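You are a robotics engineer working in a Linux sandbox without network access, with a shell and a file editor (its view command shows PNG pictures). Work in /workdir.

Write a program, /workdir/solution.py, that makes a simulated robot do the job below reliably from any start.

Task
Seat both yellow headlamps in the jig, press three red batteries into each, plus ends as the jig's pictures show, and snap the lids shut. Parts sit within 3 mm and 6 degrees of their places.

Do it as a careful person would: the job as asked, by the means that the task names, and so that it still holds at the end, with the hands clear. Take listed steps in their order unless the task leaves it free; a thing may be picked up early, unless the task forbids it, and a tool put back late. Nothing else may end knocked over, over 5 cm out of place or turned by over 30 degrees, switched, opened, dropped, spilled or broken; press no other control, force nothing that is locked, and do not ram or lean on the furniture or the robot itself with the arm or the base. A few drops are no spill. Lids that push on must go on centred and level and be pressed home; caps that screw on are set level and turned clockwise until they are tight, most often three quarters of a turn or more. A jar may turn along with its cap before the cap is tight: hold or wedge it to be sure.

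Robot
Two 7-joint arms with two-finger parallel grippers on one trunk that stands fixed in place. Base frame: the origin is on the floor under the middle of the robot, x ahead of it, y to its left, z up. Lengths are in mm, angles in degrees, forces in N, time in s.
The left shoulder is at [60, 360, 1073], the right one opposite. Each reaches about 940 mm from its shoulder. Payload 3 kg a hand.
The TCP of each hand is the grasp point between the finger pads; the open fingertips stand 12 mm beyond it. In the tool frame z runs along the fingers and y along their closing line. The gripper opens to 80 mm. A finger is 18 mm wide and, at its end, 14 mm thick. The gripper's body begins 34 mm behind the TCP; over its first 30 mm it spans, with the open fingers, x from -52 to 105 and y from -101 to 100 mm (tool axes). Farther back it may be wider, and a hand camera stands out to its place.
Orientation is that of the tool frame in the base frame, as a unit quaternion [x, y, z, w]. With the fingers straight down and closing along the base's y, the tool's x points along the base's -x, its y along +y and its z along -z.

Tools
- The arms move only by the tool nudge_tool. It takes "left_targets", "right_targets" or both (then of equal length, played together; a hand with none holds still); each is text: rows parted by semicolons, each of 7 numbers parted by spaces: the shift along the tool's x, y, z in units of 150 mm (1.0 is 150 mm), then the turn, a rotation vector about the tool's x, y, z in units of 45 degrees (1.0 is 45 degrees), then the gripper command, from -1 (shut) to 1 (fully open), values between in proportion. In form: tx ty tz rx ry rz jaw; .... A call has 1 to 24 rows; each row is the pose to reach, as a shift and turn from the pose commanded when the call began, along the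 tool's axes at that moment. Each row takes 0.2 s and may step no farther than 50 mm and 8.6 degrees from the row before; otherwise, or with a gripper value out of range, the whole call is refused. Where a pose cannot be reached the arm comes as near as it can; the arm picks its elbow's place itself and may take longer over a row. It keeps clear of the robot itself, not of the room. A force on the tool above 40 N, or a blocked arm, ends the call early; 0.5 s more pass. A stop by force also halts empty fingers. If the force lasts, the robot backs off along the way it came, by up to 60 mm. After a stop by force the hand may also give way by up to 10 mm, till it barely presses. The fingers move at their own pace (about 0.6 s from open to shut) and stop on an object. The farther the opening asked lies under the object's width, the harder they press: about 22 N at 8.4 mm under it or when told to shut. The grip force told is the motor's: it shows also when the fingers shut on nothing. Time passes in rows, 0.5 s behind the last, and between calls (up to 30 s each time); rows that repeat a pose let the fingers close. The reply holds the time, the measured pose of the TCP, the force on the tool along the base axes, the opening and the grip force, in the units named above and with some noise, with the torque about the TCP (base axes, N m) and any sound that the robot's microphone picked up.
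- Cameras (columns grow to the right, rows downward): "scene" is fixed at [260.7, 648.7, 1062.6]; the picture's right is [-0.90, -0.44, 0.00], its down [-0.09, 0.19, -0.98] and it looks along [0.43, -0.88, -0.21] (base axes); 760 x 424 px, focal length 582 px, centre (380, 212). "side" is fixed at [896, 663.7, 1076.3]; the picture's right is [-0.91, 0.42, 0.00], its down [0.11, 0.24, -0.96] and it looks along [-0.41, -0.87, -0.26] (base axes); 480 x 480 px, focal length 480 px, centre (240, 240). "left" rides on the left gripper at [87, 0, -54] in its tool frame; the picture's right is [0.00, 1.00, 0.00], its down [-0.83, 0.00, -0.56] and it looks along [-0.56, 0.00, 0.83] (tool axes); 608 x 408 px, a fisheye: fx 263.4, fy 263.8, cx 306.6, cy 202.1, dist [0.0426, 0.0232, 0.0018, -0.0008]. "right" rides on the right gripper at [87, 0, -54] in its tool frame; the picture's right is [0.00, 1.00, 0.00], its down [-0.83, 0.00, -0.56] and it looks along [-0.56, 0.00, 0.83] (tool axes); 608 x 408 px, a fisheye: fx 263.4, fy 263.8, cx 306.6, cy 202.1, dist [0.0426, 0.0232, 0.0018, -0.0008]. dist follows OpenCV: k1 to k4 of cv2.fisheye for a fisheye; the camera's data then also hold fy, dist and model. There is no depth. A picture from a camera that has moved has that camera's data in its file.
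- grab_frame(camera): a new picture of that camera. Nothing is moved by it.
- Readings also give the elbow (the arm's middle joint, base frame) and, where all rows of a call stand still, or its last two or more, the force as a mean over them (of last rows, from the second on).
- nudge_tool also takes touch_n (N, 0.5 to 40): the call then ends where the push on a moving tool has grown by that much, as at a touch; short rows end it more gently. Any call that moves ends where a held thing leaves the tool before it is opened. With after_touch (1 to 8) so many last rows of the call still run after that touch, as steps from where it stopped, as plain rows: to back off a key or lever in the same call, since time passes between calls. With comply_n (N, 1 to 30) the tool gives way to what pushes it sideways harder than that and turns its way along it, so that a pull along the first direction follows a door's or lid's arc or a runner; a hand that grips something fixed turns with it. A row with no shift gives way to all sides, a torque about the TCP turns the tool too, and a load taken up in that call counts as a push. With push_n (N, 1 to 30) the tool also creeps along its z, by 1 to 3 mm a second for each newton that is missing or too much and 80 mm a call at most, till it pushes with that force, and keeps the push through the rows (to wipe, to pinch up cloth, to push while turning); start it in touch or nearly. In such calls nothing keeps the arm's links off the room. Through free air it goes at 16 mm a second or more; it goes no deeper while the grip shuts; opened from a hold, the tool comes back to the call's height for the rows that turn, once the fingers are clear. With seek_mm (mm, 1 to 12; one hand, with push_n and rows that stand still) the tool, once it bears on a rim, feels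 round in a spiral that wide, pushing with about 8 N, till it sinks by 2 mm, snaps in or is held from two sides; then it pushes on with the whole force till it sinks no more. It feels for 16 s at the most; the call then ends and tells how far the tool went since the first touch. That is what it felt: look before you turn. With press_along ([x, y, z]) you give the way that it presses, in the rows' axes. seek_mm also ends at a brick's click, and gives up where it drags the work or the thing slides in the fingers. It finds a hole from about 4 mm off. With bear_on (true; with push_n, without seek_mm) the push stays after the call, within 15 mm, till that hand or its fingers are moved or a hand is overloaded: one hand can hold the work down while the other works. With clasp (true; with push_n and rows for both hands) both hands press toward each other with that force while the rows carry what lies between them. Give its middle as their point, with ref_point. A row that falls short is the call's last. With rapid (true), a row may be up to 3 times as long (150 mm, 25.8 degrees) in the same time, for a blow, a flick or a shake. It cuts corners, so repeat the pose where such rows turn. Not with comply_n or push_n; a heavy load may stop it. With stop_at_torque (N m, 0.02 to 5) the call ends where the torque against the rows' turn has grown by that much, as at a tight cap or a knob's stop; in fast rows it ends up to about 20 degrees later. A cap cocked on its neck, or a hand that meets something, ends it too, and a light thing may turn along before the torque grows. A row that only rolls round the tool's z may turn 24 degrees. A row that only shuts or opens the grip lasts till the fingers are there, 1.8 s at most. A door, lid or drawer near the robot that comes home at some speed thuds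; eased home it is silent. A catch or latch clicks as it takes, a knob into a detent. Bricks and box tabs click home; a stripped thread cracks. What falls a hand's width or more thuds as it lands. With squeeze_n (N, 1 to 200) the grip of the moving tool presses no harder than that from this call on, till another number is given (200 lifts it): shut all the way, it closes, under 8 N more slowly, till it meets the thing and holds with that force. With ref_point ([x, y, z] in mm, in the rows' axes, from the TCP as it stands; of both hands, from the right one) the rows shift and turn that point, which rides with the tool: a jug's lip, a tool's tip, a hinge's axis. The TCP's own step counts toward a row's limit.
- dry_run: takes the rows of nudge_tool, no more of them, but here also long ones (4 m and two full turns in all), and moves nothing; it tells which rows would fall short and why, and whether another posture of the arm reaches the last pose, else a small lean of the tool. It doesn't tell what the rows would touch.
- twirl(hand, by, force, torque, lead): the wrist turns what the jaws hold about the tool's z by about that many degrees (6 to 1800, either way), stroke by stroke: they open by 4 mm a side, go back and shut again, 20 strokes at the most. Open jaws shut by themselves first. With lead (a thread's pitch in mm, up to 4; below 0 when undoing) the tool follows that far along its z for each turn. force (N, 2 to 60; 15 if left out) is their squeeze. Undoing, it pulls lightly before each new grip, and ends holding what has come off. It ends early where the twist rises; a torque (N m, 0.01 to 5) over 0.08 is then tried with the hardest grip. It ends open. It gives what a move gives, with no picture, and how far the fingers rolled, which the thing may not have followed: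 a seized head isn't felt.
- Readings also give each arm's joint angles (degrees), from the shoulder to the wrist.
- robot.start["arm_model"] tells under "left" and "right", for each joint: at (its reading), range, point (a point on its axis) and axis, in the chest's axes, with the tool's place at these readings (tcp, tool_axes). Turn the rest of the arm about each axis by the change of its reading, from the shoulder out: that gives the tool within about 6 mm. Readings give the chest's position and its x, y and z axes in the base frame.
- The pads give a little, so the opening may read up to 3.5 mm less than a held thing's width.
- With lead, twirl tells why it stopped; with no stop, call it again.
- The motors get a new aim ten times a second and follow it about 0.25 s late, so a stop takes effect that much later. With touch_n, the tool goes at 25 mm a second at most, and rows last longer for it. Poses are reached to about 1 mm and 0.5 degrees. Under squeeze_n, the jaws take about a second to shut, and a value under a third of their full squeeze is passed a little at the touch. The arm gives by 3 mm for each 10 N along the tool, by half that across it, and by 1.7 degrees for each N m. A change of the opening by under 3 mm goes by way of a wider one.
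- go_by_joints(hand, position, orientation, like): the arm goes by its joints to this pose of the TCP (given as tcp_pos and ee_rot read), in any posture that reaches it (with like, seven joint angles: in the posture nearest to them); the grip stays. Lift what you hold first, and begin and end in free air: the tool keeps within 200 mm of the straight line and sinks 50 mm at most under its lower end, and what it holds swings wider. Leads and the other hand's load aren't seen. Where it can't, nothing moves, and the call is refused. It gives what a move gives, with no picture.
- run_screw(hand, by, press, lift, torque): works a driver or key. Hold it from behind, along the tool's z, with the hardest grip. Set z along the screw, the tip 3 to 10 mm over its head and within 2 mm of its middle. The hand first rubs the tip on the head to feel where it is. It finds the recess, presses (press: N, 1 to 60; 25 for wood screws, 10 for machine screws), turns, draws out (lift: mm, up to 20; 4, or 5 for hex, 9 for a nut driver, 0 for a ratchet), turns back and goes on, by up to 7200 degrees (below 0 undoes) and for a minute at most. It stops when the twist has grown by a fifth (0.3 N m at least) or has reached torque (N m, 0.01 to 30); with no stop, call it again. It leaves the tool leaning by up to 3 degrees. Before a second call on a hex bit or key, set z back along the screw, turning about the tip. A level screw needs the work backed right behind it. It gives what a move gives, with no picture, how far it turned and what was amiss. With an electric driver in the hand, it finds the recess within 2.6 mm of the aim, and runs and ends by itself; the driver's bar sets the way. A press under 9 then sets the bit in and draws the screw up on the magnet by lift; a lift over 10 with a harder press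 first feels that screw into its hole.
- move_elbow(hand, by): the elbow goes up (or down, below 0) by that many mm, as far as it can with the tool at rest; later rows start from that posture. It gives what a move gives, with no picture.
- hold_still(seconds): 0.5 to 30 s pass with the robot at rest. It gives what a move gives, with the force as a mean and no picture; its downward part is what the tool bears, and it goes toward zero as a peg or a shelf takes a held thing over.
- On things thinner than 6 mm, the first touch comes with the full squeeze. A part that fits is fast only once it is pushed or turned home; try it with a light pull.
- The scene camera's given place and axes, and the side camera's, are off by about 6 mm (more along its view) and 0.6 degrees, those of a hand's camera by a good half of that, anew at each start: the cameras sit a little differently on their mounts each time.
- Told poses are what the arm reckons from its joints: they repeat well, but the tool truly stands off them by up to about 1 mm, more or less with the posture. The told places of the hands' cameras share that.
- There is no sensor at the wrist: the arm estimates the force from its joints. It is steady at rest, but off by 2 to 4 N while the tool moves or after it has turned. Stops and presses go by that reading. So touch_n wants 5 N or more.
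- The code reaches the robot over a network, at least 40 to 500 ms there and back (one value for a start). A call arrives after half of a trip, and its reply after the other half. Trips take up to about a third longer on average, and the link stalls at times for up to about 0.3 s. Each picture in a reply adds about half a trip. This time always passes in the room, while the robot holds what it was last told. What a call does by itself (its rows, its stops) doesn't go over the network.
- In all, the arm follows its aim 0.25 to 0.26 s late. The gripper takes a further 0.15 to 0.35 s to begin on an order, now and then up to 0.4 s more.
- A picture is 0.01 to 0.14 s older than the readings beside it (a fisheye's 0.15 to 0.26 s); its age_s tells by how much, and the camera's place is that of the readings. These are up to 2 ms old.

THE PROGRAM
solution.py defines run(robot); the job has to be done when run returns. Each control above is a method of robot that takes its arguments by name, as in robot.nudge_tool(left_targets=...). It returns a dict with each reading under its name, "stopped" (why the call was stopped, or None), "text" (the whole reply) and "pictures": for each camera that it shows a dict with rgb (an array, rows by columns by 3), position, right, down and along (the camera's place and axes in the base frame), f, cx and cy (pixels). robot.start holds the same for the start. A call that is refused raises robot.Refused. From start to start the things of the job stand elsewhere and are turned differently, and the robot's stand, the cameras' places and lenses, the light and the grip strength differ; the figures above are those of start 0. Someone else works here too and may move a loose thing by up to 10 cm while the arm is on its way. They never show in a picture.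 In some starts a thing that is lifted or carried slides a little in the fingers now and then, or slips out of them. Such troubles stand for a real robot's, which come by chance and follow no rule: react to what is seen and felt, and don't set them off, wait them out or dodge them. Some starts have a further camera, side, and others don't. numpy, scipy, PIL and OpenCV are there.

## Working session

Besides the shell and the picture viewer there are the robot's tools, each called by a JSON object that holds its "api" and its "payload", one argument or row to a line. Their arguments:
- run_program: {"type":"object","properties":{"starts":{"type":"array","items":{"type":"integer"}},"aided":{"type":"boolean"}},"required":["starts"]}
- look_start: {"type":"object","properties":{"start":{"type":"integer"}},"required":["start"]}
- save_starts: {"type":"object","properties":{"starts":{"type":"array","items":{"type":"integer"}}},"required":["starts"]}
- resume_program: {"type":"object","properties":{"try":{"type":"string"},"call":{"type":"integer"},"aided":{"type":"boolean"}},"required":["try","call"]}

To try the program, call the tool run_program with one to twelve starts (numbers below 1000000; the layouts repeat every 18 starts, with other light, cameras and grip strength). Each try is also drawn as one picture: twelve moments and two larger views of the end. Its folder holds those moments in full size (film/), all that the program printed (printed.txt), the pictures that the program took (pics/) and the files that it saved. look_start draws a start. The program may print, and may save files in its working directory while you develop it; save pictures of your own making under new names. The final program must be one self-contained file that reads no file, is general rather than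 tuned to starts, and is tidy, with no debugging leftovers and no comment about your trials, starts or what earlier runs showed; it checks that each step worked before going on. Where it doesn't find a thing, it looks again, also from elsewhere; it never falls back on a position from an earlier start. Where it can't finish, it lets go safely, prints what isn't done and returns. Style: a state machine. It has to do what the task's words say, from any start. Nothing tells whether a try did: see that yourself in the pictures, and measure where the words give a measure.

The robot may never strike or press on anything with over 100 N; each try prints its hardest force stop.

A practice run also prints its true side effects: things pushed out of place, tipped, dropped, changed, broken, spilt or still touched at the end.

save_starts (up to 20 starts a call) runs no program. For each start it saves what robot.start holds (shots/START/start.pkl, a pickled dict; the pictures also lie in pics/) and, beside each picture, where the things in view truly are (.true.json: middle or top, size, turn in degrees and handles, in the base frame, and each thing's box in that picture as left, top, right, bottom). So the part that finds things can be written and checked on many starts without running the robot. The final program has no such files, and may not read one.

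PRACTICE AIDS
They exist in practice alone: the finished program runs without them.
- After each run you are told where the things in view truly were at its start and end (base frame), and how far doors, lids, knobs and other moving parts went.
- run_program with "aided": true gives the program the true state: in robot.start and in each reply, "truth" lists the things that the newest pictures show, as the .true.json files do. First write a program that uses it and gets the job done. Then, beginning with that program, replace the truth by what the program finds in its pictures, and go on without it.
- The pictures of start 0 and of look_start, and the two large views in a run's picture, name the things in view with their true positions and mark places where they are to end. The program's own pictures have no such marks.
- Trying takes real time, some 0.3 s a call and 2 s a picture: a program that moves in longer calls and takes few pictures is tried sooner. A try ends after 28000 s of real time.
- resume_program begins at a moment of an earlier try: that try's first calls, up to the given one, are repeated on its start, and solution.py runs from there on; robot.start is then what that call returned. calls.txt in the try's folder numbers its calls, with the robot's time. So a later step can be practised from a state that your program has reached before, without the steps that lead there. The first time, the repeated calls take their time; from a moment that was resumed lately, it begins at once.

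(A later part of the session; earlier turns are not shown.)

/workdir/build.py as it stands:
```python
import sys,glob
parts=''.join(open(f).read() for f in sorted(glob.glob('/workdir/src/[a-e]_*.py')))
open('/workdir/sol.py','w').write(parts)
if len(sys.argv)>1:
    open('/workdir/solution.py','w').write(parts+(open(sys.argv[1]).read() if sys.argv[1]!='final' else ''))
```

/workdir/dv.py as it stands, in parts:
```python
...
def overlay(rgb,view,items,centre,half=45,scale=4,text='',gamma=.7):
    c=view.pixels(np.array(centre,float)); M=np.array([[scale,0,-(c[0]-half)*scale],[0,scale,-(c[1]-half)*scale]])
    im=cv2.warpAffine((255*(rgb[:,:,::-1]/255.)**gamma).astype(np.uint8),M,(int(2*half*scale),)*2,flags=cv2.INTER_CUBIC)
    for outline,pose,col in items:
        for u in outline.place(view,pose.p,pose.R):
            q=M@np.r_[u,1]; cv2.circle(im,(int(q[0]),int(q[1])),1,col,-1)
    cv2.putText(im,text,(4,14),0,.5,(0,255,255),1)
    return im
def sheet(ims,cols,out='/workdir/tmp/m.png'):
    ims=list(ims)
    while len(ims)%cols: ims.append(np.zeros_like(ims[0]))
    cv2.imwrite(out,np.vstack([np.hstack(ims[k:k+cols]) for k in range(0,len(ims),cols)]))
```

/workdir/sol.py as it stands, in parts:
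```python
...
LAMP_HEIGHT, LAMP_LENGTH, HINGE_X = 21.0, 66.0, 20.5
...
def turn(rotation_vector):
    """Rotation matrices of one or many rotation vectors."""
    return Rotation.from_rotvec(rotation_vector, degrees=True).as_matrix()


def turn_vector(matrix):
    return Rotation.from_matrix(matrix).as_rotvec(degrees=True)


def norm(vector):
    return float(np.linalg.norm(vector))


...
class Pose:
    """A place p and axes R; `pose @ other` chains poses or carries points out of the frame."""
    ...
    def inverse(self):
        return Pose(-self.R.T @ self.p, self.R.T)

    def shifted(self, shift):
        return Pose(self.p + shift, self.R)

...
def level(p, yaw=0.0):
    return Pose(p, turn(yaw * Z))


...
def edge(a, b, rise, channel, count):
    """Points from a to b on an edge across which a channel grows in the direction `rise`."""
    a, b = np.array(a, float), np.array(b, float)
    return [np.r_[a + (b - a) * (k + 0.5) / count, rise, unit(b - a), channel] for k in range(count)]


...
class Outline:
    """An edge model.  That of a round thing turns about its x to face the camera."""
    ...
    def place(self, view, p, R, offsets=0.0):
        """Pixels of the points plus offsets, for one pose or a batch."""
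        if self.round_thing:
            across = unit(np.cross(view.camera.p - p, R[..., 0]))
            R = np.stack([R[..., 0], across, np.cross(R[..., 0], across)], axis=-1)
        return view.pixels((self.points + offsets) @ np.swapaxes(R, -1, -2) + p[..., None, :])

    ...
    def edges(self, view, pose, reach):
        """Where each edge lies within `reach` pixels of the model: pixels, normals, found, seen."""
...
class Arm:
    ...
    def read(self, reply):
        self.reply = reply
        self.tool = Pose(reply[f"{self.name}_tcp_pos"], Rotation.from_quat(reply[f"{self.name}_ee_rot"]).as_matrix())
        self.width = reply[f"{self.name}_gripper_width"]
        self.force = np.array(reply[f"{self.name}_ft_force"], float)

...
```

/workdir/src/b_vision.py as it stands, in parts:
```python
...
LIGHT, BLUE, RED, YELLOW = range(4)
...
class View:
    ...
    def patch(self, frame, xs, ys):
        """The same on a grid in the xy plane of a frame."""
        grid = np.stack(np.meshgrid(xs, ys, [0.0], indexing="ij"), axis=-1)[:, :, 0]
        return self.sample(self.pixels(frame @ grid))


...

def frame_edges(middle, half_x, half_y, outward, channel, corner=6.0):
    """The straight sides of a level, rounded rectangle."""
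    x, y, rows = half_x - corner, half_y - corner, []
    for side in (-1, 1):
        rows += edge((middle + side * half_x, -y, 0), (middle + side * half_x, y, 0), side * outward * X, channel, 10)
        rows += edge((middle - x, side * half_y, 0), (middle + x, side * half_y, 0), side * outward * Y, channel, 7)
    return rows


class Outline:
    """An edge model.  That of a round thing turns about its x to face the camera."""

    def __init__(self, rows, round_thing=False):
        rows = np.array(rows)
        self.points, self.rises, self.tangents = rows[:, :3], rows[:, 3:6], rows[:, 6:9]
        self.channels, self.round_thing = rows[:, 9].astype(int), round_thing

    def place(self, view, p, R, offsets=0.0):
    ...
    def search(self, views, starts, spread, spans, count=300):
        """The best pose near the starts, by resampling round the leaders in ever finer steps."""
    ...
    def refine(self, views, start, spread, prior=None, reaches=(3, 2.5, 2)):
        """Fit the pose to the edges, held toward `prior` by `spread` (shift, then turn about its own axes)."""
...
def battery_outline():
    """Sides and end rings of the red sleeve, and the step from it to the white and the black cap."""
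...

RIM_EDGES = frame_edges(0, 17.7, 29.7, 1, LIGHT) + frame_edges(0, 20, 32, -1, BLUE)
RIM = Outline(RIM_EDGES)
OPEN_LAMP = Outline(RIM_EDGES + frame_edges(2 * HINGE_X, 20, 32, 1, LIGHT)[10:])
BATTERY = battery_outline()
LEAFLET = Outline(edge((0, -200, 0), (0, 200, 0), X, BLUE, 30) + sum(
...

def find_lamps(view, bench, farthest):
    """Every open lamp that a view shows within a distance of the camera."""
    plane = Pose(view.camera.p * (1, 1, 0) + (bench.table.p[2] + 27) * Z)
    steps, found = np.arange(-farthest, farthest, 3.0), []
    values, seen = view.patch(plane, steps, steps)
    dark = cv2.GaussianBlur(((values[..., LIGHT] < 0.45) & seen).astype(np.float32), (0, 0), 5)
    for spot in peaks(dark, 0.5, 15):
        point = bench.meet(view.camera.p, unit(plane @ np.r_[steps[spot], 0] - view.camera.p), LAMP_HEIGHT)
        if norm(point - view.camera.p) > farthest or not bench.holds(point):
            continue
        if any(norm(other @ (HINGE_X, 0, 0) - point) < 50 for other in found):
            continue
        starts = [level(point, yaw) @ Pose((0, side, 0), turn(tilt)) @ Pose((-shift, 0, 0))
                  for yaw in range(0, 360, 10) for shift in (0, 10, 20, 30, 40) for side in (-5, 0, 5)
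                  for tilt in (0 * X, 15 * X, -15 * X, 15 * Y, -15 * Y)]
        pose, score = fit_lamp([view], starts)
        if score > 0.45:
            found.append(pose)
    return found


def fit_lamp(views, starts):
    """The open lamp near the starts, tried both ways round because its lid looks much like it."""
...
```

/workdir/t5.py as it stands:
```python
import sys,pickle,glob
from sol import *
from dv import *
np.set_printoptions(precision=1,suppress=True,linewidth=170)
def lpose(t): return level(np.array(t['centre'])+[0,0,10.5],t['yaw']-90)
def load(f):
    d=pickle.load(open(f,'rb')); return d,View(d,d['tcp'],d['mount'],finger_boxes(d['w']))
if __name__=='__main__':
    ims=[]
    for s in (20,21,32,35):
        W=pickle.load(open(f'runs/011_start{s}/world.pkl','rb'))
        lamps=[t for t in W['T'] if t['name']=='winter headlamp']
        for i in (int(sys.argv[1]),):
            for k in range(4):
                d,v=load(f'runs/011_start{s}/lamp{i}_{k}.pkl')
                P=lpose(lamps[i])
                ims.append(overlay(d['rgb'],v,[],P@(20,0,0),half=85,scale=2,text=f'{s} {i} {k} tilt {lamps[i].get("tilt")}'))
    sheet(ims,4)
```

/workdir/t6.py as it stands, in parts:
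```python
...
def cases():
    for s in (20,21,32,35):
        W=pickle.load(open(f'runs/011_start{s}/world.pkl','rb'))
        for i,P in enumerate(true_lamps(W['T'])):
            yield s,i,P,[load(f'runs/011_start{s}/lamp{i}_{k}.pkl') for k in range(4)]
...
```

View /workdir/tmp/m.png

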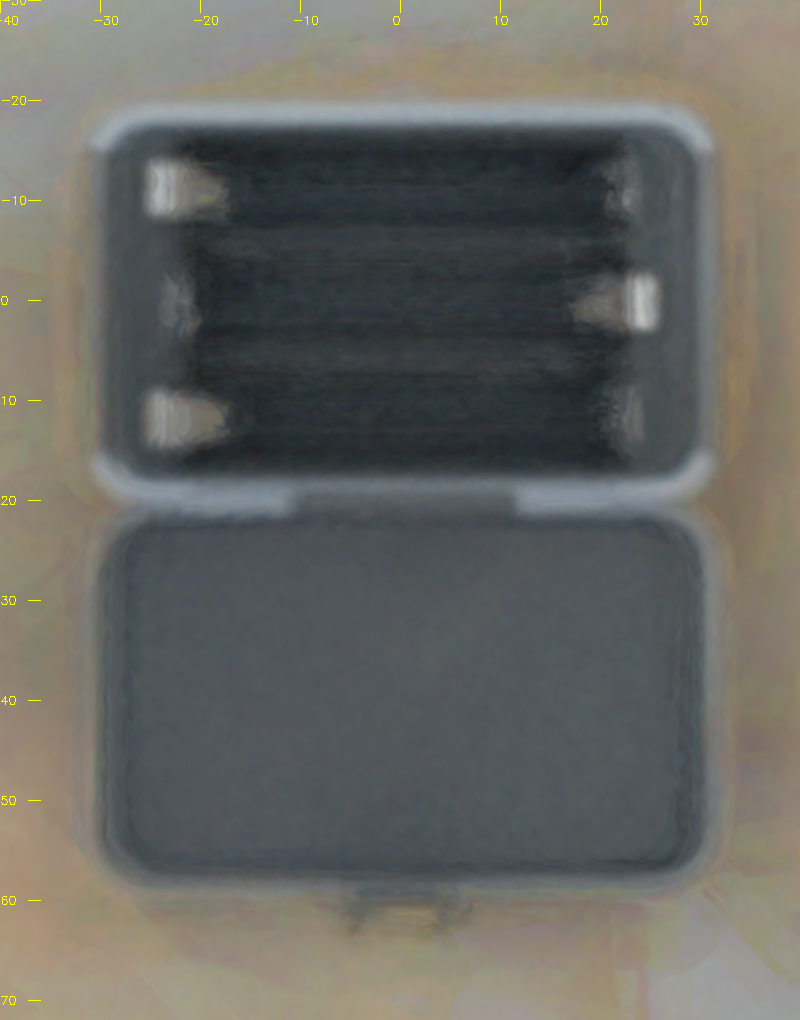

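```bash
cd /workdir && ls runs/003_start0 runs/004_start0 runs/005_start0 runs/006_start0 | head -120 | tr '\n' ' '; cat mont.py; cat devlib.py | head -40
```

```text
runs/003_start0: calls.txt film film.png lj45.pkl lj46.pkl lj47.pkl lj48.pkl lj49.pkl lj50.pkl lj51.pkl ll26.pkl ll27.pkl ll28.pkl ll29.pkl ll30.pkl ll31.pkl ll32.pkl ll33.pkl ll34.pkl ll35.pkl ll36.pkl ll37.pkl ll38.pkl ll39.pkl ll40.pkl ll41.pkl ll42.pkl ll43.pkl ll44.pkl pics printed.txt rb19.pkl rb20.pkl rb21.pkl rb22.pkl rf16.pkl rf17.pkl rf18.pkl rj01.pkl rj02.pkl rj03.pkl rj04.pkl rj05.pkl rj06.pkl rj07.pkl rj08.pkl rj09.pkl rj10.pkl rj11.pkl rj12.pkl rj13.pkl rj14.pkl rj15.pkl rs23.pkl rs24.pkl rs25.pkl solution.py  runs/004_start0: a01.pkl a02.pkl a03.pkl a04.pkl a05.pkl a06.pkl a07.pkl b08.pkl b09.pkl b10.pkl b11.pkl calls.txt film film.png pics printed.txt solution.py  runs/005_start0: a01.pkl a02.pkl a03.pkl a04.pkl a05.pkl a06.pkl a07.pkl calls.txt film film.png pics printed.txt solution.py  runs/006_start0: a01.pkl a02.pkl a03.pkl a04.pkl a05.pkl a06.pkl a07.pkl a08.pkl calls.txt film film.png l09.pkl l10.pkl l11.pkl l12.pkl l13.pkl l14.pkl l15.pkl l16.pkl l17.pkl l18.pkl l19.pkl l20.pkl pics printed.txt solution.py import sys,pickle,cv2,numpy as np
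def load(f):
    if f.endswith('.pkl'): return pickle.load(open(f,'rb'))['rgb'][:,:,::-1].copy()
    return cv2.imread(f)
def mont(files,cols=2,scale=1.5,crop=None,out='tmp/m.png',gamma=1.0):
    ims=[]
    for f in files:
        im=load(f) if isinstance(f,str) else f
        if crop: im=im[crop[1]:crop[3],crop[0]:crop[2]]
        if gamma!=1: im=(255*(im/255.)**gamma).astype(np.uint8)
        im=cv2.resize(im,None,fx=scale,fy=scale,interpolation=cv2.INTER_CUBIC)
        if isinstance(f,str): cv2.putText(im,f.split('/')[-1],(5,20),0,0.6,(0,255,0),2)
        ims.append(im)
    h=max(i.shape[0] for i in ims); w=max(i.shape[1] for i in ims)
    ims=[cv2.copyMakeBorder(i,0,h-i.shape[0],0,w-i.shape[1],0) for i in ims]
    while len(ims)%cols: ims.append(np.zeros_like(ims[0]))
    cv2.imwrite(out,np.vstack([np.hstack(ims[k:k+cols]) for k in range(0,len(ims),cols)]))
if __name__=='__main__':
    import argparse
    a=argparse.ArgumentParser(); a.add_argument('f',nargs='+'); a.add_argument('-c',type=int,default=2); a.add_argument('-s',type=float,default=1.5); a.add_argument('-x',type=int,nargs=4); a.add_argument('-o',default='/workdir/tmp/m.png'); a.add_argument('-g',type=float,default=1)
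    a=a.parse_args(); mont(a.f,a.c,a.s,a.x,a.o,a.g)
import numpy as np, pickle, os, math
from scipy.spatial.transform import Rotation as Rot

def Rz(deg): return Rot.from_euler('z',deg,degrees=True).as_matrix()
def Rax(ax,deg):
    ax=np.array(ax,float); return Rot.from_rotvec(ax/np.linalg.norm(ax)*math.radians(deg)).as_matrix()
DOWN=np.diag([-1.,1,-1])
def down(yaw): return Rz(yaw)@DOWN

class Arm:
    def __init__(s,robot,name,verbose=True):
        s.robot=robot; s.name=name; s.verbose=verbose
        s.take(robot.start); s.cp=s.p.copy(); s.cR=s.R.copy(); s.jaw=s.w
    def take(s,r):
        n=s.name; s.r=r
        if n+'_tcp_pos' not in r: return
        s.p=np.array(r[n+'_tcp_pos'],float); s.R=Rot.from_quat(r[n+'_ee_rot']).as_matrix()
        s.f=np.array(r[n+'_ft_force'],float); s.w=r[n+'_gripper_width']; s.tq=np.array(r[n+'_torque'],float)
        s.q=np.array(r[n+'_joint angles'],float)
    def rows(s,poses):
        out=[]
        for p,R,j in poses:
            t=s.cR.T@(p-s.cp)/150; rv=Rot.from_matrix(s.cR.T@R).as_rotvec(degrees=True)/45
            out.append(' '.join('%.5f'%v for v in [*t,*rv,np.clip(j/40-1,-1,1)]))
        return '; '.join(out)
    def play(s,poses,**kw):
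        r=s.robot.nudge_tool(**{s.name+'_targets':s.rows(poses)},**kw)
        s.take(r); s.cp,s.cR,s.jaw=np.array(poses[-1][0],float),poses[-1][1],poses[-1][2]
        if r['stopped'] or kw.get('push_n') or kw.get('comply_n'): s.cp,s.cR=s.p.copy(),s.R.copy()
        if s.verbose:
            extra=[l for l in r['text'].split('\n') if not any(l.startswith(k) for k in("left_","right_","chest","t:","left joints","right joints"))]
            print(f"t={r['t']:.1f} {s.name} p={s.p} err={np.round(s.p-poses[-1][0],1)} f={s.f} tq={s.tq} w={s.w} g={r[s.name+'_grip_force']} stop={r['stopped']} {extra}")
        return r
    def move(s,p=None,R=None,jaw=None,step=40,turn=8,hold=0,**kw):
        p=s.cp.copy() if p is None else np.array(p,float); R=s.cR if R is None else R; jaw=s.jaw if jaw is None else jaw
        p0,R0=s.cp.copy(),s.cR.copy()
        rv=Rot.from_matrix(R0.T@R).as_rotvec(degrees=True)
        n=max(1,int(math.ceil(max(np.linalg.norm(p-p0)/step,np.linalg.norm(rv)/turn))))
        poses=[(p0+(p-p0)*k/n,R0@Rot.from_rotvec(rv*k/n,degrees=True).as_matrix(),jaw) for k in range(1,n+1)]
        poses+=[poses[-1]]*hold
```

```bash
cd /workdir && python mont.py runs/004_start0/a0{2,3,5}.pkl runs/004_start0/b{08,09,10}.pkl runs/005_start0/a0{2,3,4}.pkl runs/006_start0/a0{1,4,7}.pkl -c 3 -s 1.5 -x 150 60 460 330 -g 0.7
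```

```text
(no output)
```

View /workdir/tmp/m.png

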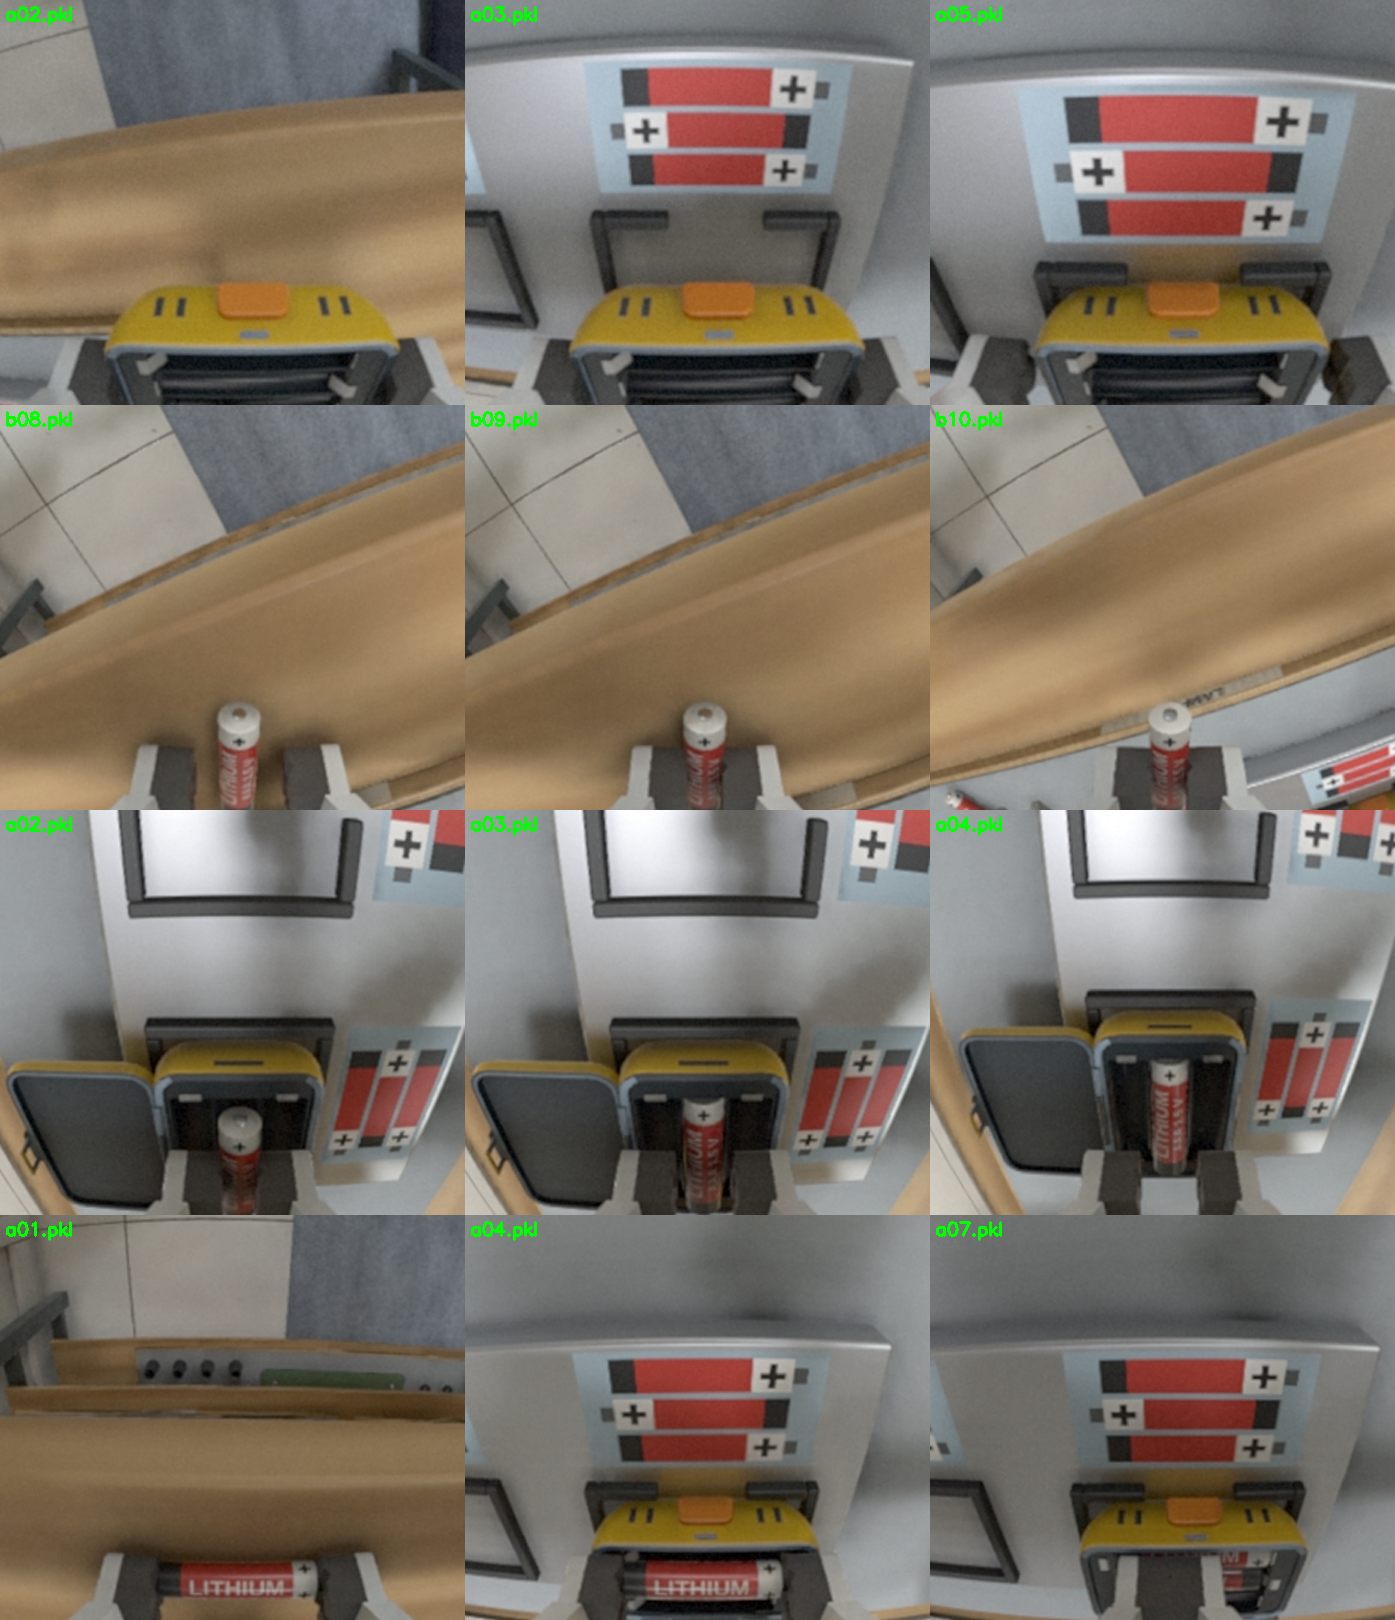

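```bash
cd /workdir && cat > t7.py <<'E'
from t6 import *
# groups: name, builder(offset,z)
def xe(x,z,rise,ch,y=24,n=10): return edge((x,-y,z),(x,y,z),rise*X,ch,n)
def ye(y,z,mid,out,ch,h=12,n=7): return sum((edge((mid-h,s*y,z),(mid+h,s*y,z),s*out*Y,ch,n) for s in(-1,1)),[])
GR={'front in':(lambda o,z:xe(o,z,-1,BLUE),-17.9,0),'front out':(lambda o,z:xe(o,z,1,BLUE),-20.5,0),
 'back in':(lambda o,z:xe(o,z,1,BLUE),17.9,0),
 'back out':(lambda o,z:edge((o,13,z),(o,25,z),-X,BLUE,4)+edge((o,-13,z),(o,-25,z),-X,BLUE,4),21.8,0),
 'end in':(lambda o,z:ye(o,z,0,1,BLUE),30.5,-1.5),'end out':(lambda o,z:ye(o,z,0,-1,BLUE),32.8,-1.5),
 'lid end in':(lambda o,z:ye(o,z,41,1,BLUE),30.8,0),'lid end out':(lambda o,z:ye(o,z,41,-1,BLUE),32.8,0),
 'lid front in':(lambda o,z:xe(o,z,1,BLUE),59,0),'lid front out':(lambda o,z:xe(o,z,-1,BLUE),61,0)}
names=list(GR); C=list(cases())
def unpack(x): return x[:20].reshape(10,2),x[20:32].reshape(4,3),x[32:80].reshape(8,6),x[80:].reshape(32,3)
base=np.array([GR[n][1:] for n in names],float)
def model(g): return Outline(sum((GR[n][0](*(base[k]+g[k])) for k,n in enumerate(names)),[]))
gid=np.concatenate([[k]*len(GR[n][0](0,0)) for k,n in enumerate(names)])
def pose(x,c,k):
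    g,r,l,t=unpack(x); s,i,P,dv=C[c]; v=dv[k][1]
    Q=P@Pose(l[c,:3],turn(l[c,3:])); Q=Q.shifted(t[c*4+k]); cam=v.camera
    return cam@Pose(R=turn(r[c//2]))@cam.inverse()@Q
x=np.zeros(80+96)
sig=np.r_[np.full(20,2.),np.full(12,.3),np.tile([.4,.4,.4,.7,.7,.7],8),np.full(96,.35)]
for reach in(4,3,2.5,2,2):
    M=model(unpack(x)[0]); meas=[M.edges(C[c][3][k][1],pose(x,c,k),reach) for c in range(8) for k in range(4)]
    def miss(x):
        M=model(unpack(x)[0]); o=[]
        for c in range(8):
            for k in range(4):
                px,n,f,_=meas[c*4+k]; Q=pose(x,c,k); o.append(((M.place(C[c][3][k][1],Q.p,Q.R)-px)*n).sum(1)*f)
        return np.array(o)
    def res(x):
        e=miss(x).ravel()/.5; return np.r_[.4*np.sign(e)*np.sqrt(np.log1p(e**2)),x/sig]
    x=least_squares(res,x,max_nfev=6).x
g,r,l,t=unpack(x); E=miss(x); F=np.array([m[2] for m in meas])
for k,n in enumerate(names):
    e=E[:,gid==k]; f=F[:,gid==k]; print('%-14s %.2f z %.2f  found %.2f  good %.2f  mad %.2f'%(n,*(base[k]+g[k]),f.mean(),(f&(abs(e)<1)).mean(),np.median(abs(e[f]))))
print(r.round(2)); print(l); print(t.std(0))
pickle.dump([[(pose(x,c,k).p,pose(x,c,k).R) for k in range(4)] for c in range(8)],open('tmp/lampposes.pkl','wb'))
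M=model(g); ims=[overlay(C[c][3][k][0]['rgb'],C[c][3][k][1],[(M,pose(x,c,k),(0,255,0))],C[c][2]@(20,0,0),half=75,scale=3) for c in(0,3,5,7) for k in (0,1,2)]
sheet(ims,4)
E
time python t7.py
```

```text
front in       -18.44 z -0.37  found 0.94  good 0.93  mad 0.16
front out      -21.07 z -0.43  found 0.85  good 0.81  mad 0.25
back in        17.94 z -0.60  found 0.89  good 0.81  mad 0.38
back out       21.51 z 0.17  found 0.94  good 0.91  mad 0.27
end in         30.19 z -0.11  found 0.87  good 0.80  mad 0.27
end out        32.28 z 0.22  found 0.46  good 0.38  mad 0.32
lid end in     30.66 z -0.09  found 0.96  good 0.95  mad 0.17
lid end out    32.81 z -0.06  found 0.50  good 0.41  mad 0.31
lid front in   59.44 z -0.33  found 0.97  good 0.93  mad 0.21
lid front out  61.28 z 0.60  found 0.48  good 0.42  mad 0.26
[[-0.  -0.2  0.1]
 [ 0.2  0.   0.1]
 [-0.1  0.1  0.2]
 [-0.1 -0.1  0.2]]
[[-0.2  0.  -0.3 -0.2  0.3 -0.1]
 [-0.9  0.1  0.   0.  -0.7 -0.3]
 [ 0.3 -0.5 -0.  -0.1  0.4 -0.3]
 [ 0.7  0.   0.   0.   0.1 -0. ]
 [-0.   0.1 -0.1 -0.3  0.1 -0.2]
 [ 0.3  0.2  0.4  0.1 -0.3 -0.5]
 [ 0.4 -0.2  0.1 -0.5 -0.1 -0.1]
 [-0.5 -0.1  0.  -0.   0.1  0. ]]
[0.1 0.2 0.1]
real	0m50.501s
user	0m42.177s
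sys	0m0.527s
```

View /workdir/tmp/m.png

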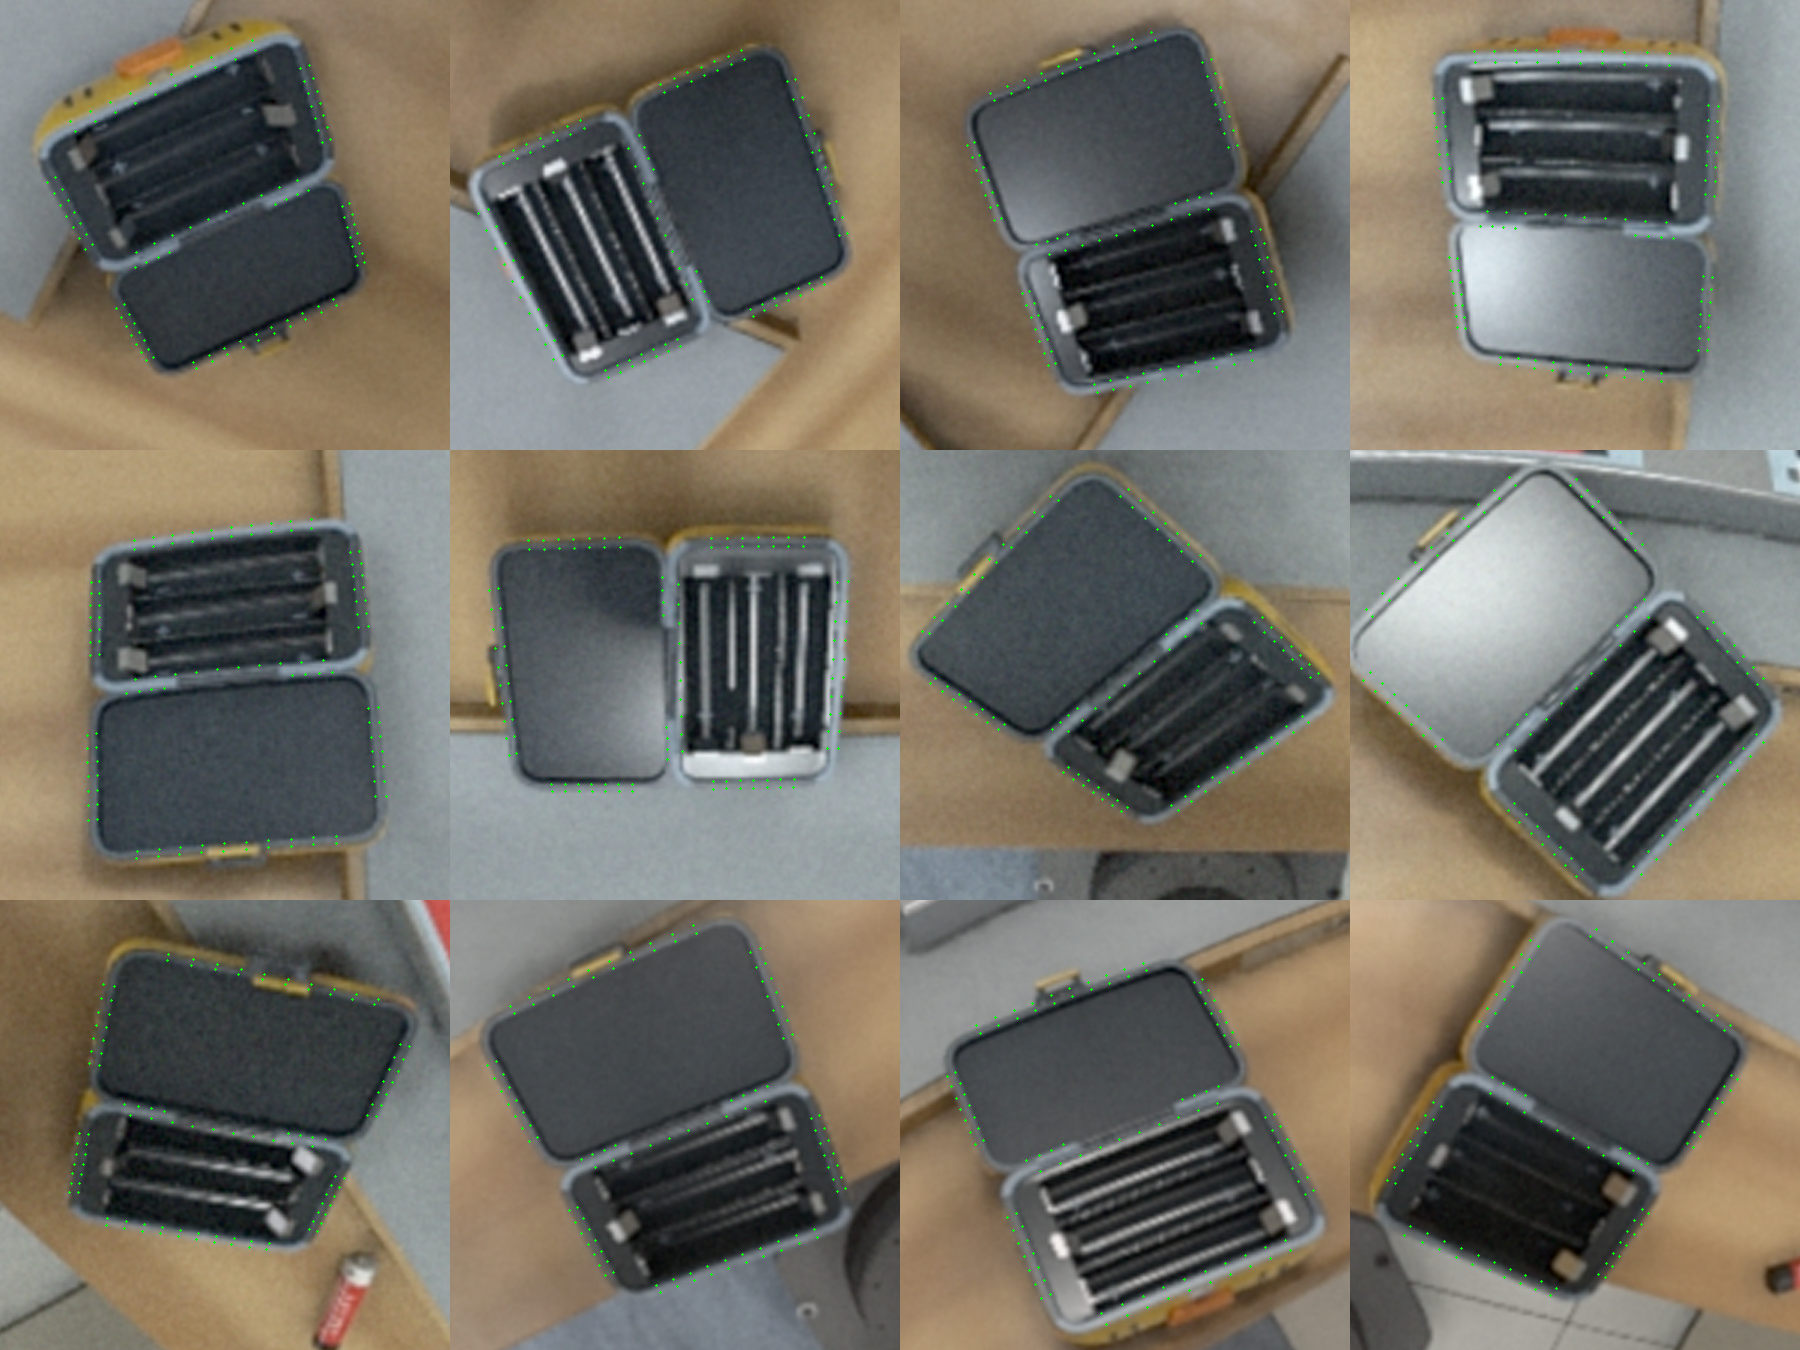

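```bash
cd /workdir && python - <<'E'
import re
s=open('src/b_vision.py').read()
a=s.index('def frame_edges'); b=s.index('class Outline')
s=s[:a]+'''def long_edge(x, rise, channel):
    """An edge along a lamp's length."""
    return edge((x, -24, 0), (x, 24, 0), rise * X, channel, 10)


def end_edges(middle, y, channel):
    """The edges at both ends of a lamp or of its lid, rising outward."""
    return sum((edge((middle - 12, side * y, 0), (middle + 12, side * y, 0), side * Y, channel, 7) for side in (-1, 1)), [])


'''+s[b:]
a=s.index('RIM_EDGES ='); b=s.index('BATTERY = battery_outline()')
s=s[:a]+'''RIM_EDGES = (long_edge(-18.2, -1, BLUE) + long_edge(-20.8, -1, YELLOW) + long_edge(18.2, 1, BLUE)
             + end_edges(0, 30.2, BLUE) + end_edges(0, 32.6, YELLOW)
             + sum((edge((21.7, side * 13, 0), (21.7, side * 25, 0), -X, BLUE, 4) for side in (-1, 1)), []))
LID_EDGES = long_edge(59.6, 1, BLUE) + end_edges(41.3, 30.6, BLUE) + end_edges(41.3, 32.8, YELLOW)
RIM, OPEN_LAMP = Outline(RIM_EDGES), Outline(RIM_EDGES + LID_EDGES)
LAMP_SHADE = Outline(long_edge(-19, -1, LIGHT) + long_edge(60, 1, LIGHT) + end_edges(0, 31, LIGHT) + end_edges(41, 31, LIGHT))
'''+s[b:]
a=s.index('def find_lamps')
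s=s[:a]+'''def fit_lamp(views, point):
    """The open lamp whose hinge is near a point, with the share of its edges found in each view."""
    tilts = [0 * X] + [turn(heading * Z) @ (18 * X) for heading in range(0, 360, 45)]
    starts = [Pose(point + (x, y, 0), R) @ Pose((-HINGE_X, 0, 0))
              for R in (turn(tilt) @ turn(yaw * Z) for tilt in tilts for yaw in range(0, 180, 10))
              for x, y in itertools.product(range(-24, 25, 8), repeat=2)]
    rough, _ = LAMP_SHADE.search(views, starts, np.r_[4, 4, 5, 6, 6, 4], (6, 5, 5, 4, 4, 3, 3))
    fits = []
    for start in (rough, rough @ level((2 * HINGE_X, 0, 0), 180)):
        pose, _ = OPEN_LAMP.search(views, [start], np.r_[2, 2, 3, 4, 4, 2], (2, 2, 1.5, 1.5, 1.2, 1.2, 1.2, 1.2), count=600)
        fits.append(OPEN_LAMP.refine(views, pose, np.r_[5, 5, 5, 8, 8, 8]))
    return max(fits, key=lambda fit: fit[1].mean() + ribbing(views, fit[0]))


def ribbing(views, lamp):
    """How much more detail the ribbed battery bay shows than the smooth lid, from -1 to 1."""
    detail = np.zeros(2)
    for view in views:
        for part in (0, 1):
            values, seen = view.patch(lamp @ Pose((2 * HINGE_X * part, 0, 0)), np.arange(-13, 14.0), np.arange(-26, 27.0))
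            light = np.sqrt(np.maximum(values[..., LIGHT], 0))
            detail[part] += (np.abs(light - cv2.GaussianBlur(light, (0, 0), 3)) * seen).sum()
    return (detail[0] - detail[1]) / (detail.sum() + 1e-9)
'''
open('src/b_vision.py','w').write(s)
E
python build.py && cat > t8.py <<'E'
from t6 import *
rng=np.random.default_rng(1)
for s,i,P,dv in cases():
    for ks in ((0,),(1,),(2,),(3,),(0,1),(1,2),(2,3),(0,2)):
        t0=time.time(); views=[dv[k][1] for k in ks]
        pt=P@(20,0,0)+rng.uniform(-1,1,3)*(18,18,0); pt[2]=766
        Q,sup=fit_lamp(views,pt); D=P.inverse()@Q
        print(s,i,ks,D.p,turn_vector(D.R),sup.round(2)*100,'rib %.2f %.1fs'%(ribbing(views,Q),time.time()-t0), '<<<' if norm(D.p)>4 or norm(turn_vector(D.R))>4 else '')
E
python t8.py
```

```text
20 0 (0,) [-0.  -0.4 -2.4] [-0.8 -0.3 -0.3] [93.] rib 0.75 1.1s 
20 0 (1,) [-1.7  6.8  3.1] [-15.8   1.4  -1.1] [50.] rib 0.88 1.2s <<<
20 0 (2,) [-0.4 -1.3 -2. ] [-14.8   5.3   1.6] [61.] rib 0.83 1.2s <<<
20 0 (3,) [  3.6 -18.8  11.5] [-0.3 -0.9  8.5] [32.] rib 0.80 0.8s <<<
20 0 (0, 1) [-1.2  0.  -0.6] [-3.1  0.9 -0.6] [83. 65.] rib 0.88 1.1s 
20 0 (1, 2) [-1.   0.7  0.2] [-0.1  1.  -0.1] [75. 59.] rib 0.90 1.0s 
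20 0 (2, 3) [  5.4 -11.9   6.8] [9.4 2.2 1.3] [14. 43.] rib 0.63 1.0s <<<
20 0 (0, 2) [-0.3  1.3 -1.7] [0.4 0.2 0. ] [47. 92.] rib 0.81 1.1s 
20 1 (0,) [-0.8 -2.9 -5.6] [ -4.  -12.8   1.9] [56.] rib 0.82 0.5s <<<
20 1 (1,) [-1.7  7.4  4.7] [-10.2   3.   -3.4] [69.] rib 0.74 0.7s <<<
20 1 (2,) [ 2.1 -5.2  3.8] [-6.1  3.5  8.7] [31.] rib 0.88 1.0s <<<
20 1 (3,) [ 0.  -0.3 -2.4] [-0.7 -1.7 -0.7] [81.] rib 0.83 0.6s 
20 1 (0, 1) [-0.8  0.4  0.5] [ 0.3 -0.9 -0.5] [89. 98.] rib 0.84 1.1s 
20 1 (1, 2) [-1.3  0.9  1.3] [ 1.2 -1.1 -0.6] [87. 83.] rib 0.87 1.9s 
20 1 (2, 3) [-3.5  7.6  0.9] [-6.8 -0.2 -8.2] [33. 43.] rib 0.85 1.8s <<<
20 1 (0, 2) [-1.6 -6.3  1.1] [-4.5 -2.2  0.7] [25. 44.] rib 0.79 1.8s <<<
21 0 (0,) [ 0.8 -0.4  0.6] [ 0.6  1.4 -0.2] [76.] rib 0.85 0.6s 
21 0 (1,) [ 0.8 -0.9 -0.2] [-0.6  0.2 -0.2] [89.] rib 0.73 0.5s 
21 0 (2,) [ 0.3 -0.4 -2. ] [ 0.2  0.1 -0.5] [97.] rib 0.74 0.5s 
21 0 (3,) [ 18.   -4.3 -14.7] [ 4.3 -9.7  2. ] [56.] rib 0.37 0.5s <<<
21 0 (0, 1) [ 0.8 -0.5 -0.7] [-0.1  0.5 -0.2] [76. 88.] rib 0.81 1.2s 
21 0 (1, 2) [ 0.4 -0.2 -2. ] [ 0.2  0.1 -0.4] [87. 99.] rib 0.73 1.6s 
21 0 (2, 3) [-0.8 -7.8 -0.1] [6.3 1.  5. ] [53. 34.] rib 0.70 1.4s <<<
21 0 (0, 2) [ 0.6 -0.4 -2.3] [ 0.1 -0.3 -0.5] [ 70. 100.] rib 0.81 1.0s 
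21 1 (0,) [ 2.1  0.5 -9.5] [13.6 -7.6  1.9] [54.] rib 0.86 1.0s <<<
21 1 (1,) [0.2 1.  0.1] [ 0.1 -0.4 -0.3] [81.] rib 0.80 0.5s 
21 1 (2,) [-0.  -4.9 -4.7] [ -1.6 -13.9  -0.5] [37.] rib 0.86 0.5s <<<
21 1 (3,) [ 0.9  9.2 -2.9] [-15.4  -1.1  -0.1] [49.] rib 0.37 0.8s <<<
21 1 (0, 1) [-0.1  0.2 -0.3] [-0.3  0.3 -0. ] [73. 77.] rib 0.84 1.4s 
21 1 (1, 2) [-0.1  0.5 -0.7] [ 1.1  0.3 -0.7] [80. 51.] rib 0.85 1.1s 
21 1 (2, 3) [ 0.7 -0.1 -1.1] [ 0.4  0.  -0.1] [56. 93.] rib 0.83 1.1s 
21 1 (0, 2) [ 0.2 -0.3 -0.8] [-0.1 -0.2  0. ] [81. 56.] rib 0.88 0.9s 
32 0 (0,) [-0.2 -0.5 -0.2] [ 0.4 -0.  -0.2] [87.] rib 0.84 0.8s 
32 0 (1,) [-0.4  0.3 -0.4] [-0.6 -0.  -0.4] [88.] rib 0.77 1.0s 
32 0 (2,) [-0.3  0.7 -0.9] [ 0.1  0.1 -0.5] [94.] rib 0.86 0.9s 
32 0 (3,) [29.2 21.4 -7.6] [ 17.2  -6.2 -82. ] [54.] rib 0.06 0.9s <<<
32 0 (0, 1) [-0.3 -0.1  0.2] [-0.8  0.1 -0.3] [84. 88.] rib 0.80 1.8s 
32 0 (1, 2) [-0.3  0.6 -0.9] [ 0.   0.1 -0.5] [84. 94.] rib 0.83 1.8s 
32 0 (2, 3) [10.  21.1  7.9] [  9.9 -10.9 -90.1] [39. 26.] rib 0.06 1.3s <<<
32 0 (0, 2) [-0.4 -0.1 -0.5] [ 0.2 -0.7 -0.4] [82. 64.] rib 0.83 1.7s 
32 1 (0,) [-0.5  0.5 -0.4] [ 0.4 -0.  -0.7] [96.] rib 0.76 1.3s 
32 1 (1,) [  6.6 -19.6 -16.2] [-6.7  2.8 90.3] [46.] rib 0.13 0.9s <<<
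32 1 (2,) [-0.3  0.1 -0.2] [ 0.1 -1.  -0.9] [80.] rib 0.84 0.7s 
32 1 (3,) [  4.5   1.4 -10.7] [ -7.  -19.6  -3.6] [56.] rib 0.42 1.0s <<<
32 1 (0, 1) [ 10.9 -12.1   0.7] [-3.1 -1.  89.2] [37. 33.] rib 0.10 1.9s <<<
32 1 (1, 2) [ 10.1 -18.1  -7.5] [ 9.5  8.7 88.2] [36. 29.] rib 0.16 1.5s <<<
32 1 (2, 3) [0.3 0.5 0.6] [ 0.3 -1.1 -1.1] [76. 89.] rib 0.83 1.7s 
32 1 (0, 2) [-0.2  0.2 -0. ] [ 0.1 -0.8 -0.9] [95. 79.] rib 0.81 1.5s 
35 0 (0,) [ 0.6 -0.1  0.9] [-1.9 -1.2  0.5] [53.] rib 0.80 1.1s 
35 0 (1,) [ 0.7 -0.2  0.2] [-0.8 -0.5 -0.4] [69.] rib 0.84 1.1s 
35 0 (2,) [ 0.6 -0.6 -0.5] [ 1.4 -1.8 -0.5] [67.] rib 0.92 1.2s 
35 0 (3,) [-0.1 -0.7 -0.1] [-0.9 -0.1 -0.5] [79.] rib 0.90 1.1s 
35 0 (0, 1) [ 0.6 -0.1  0.4] [-0.3 -0.1 -0.2] [52. 68.] rib 0.81 2.0s 
35 0 (1, 2) [ 0.5 -0.3  0.1] [-1.1 -1.4 -0.7] [71. 64.] rib 0.89 1.2s 
35 0 (2, 3) [ 1.1 -0.2 -4.5] [-0.1 -7.7 -0.7] [57. 41.] rib 0.89 1.5s <<<
35 0 (0, 2) [ 0.3 -0.3  0.3] [ 0.1 -0.7 -0.2] [48. 65.] rib 0.87 1.5s 
35 1 (0,) [-1.1  0.3 -0.7] [ 1.1  0.1 -0.4] [88.] rib 0.90 1.0s 
35 1 (1,) [-0.8 -0.1 -0.3] [ 0.3 -0.1  0. ] [90.] rib 0.92 0.7s 
35 1 (2,) [-0.2  9.8  6.6] [-11.3  -3.7   2.1] [53.] rib 0.57 0.6s <<<
35 1 (3,) [-0.4 -4.5  1.1] [7.1 0.6 0.8] [67.] rib 0.88 1.1s <<<
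35 1 (0, 1) [-0.9  0.1 -0.1] [ 0.2 -0.1 -0.2] [88. 89.] rib 0.91 1.6s 
35 1 (1, 2) [-1.1  0.2  0.1] [-0.1  0.7 -0.2] [88. 76.] rib 0.90 1.3s 
35 1 (2, 3) [-0.2  0.3 -0.7] [ 0.2 -0.4 -0.1] [47. 88.] rib 0.89 1.4s 
35 1 (0, 2) [-1.2  0.4 -0.6] [ 0.5  0.1 -0.4] [88. 75.] rib 0.87 1.4s 
```

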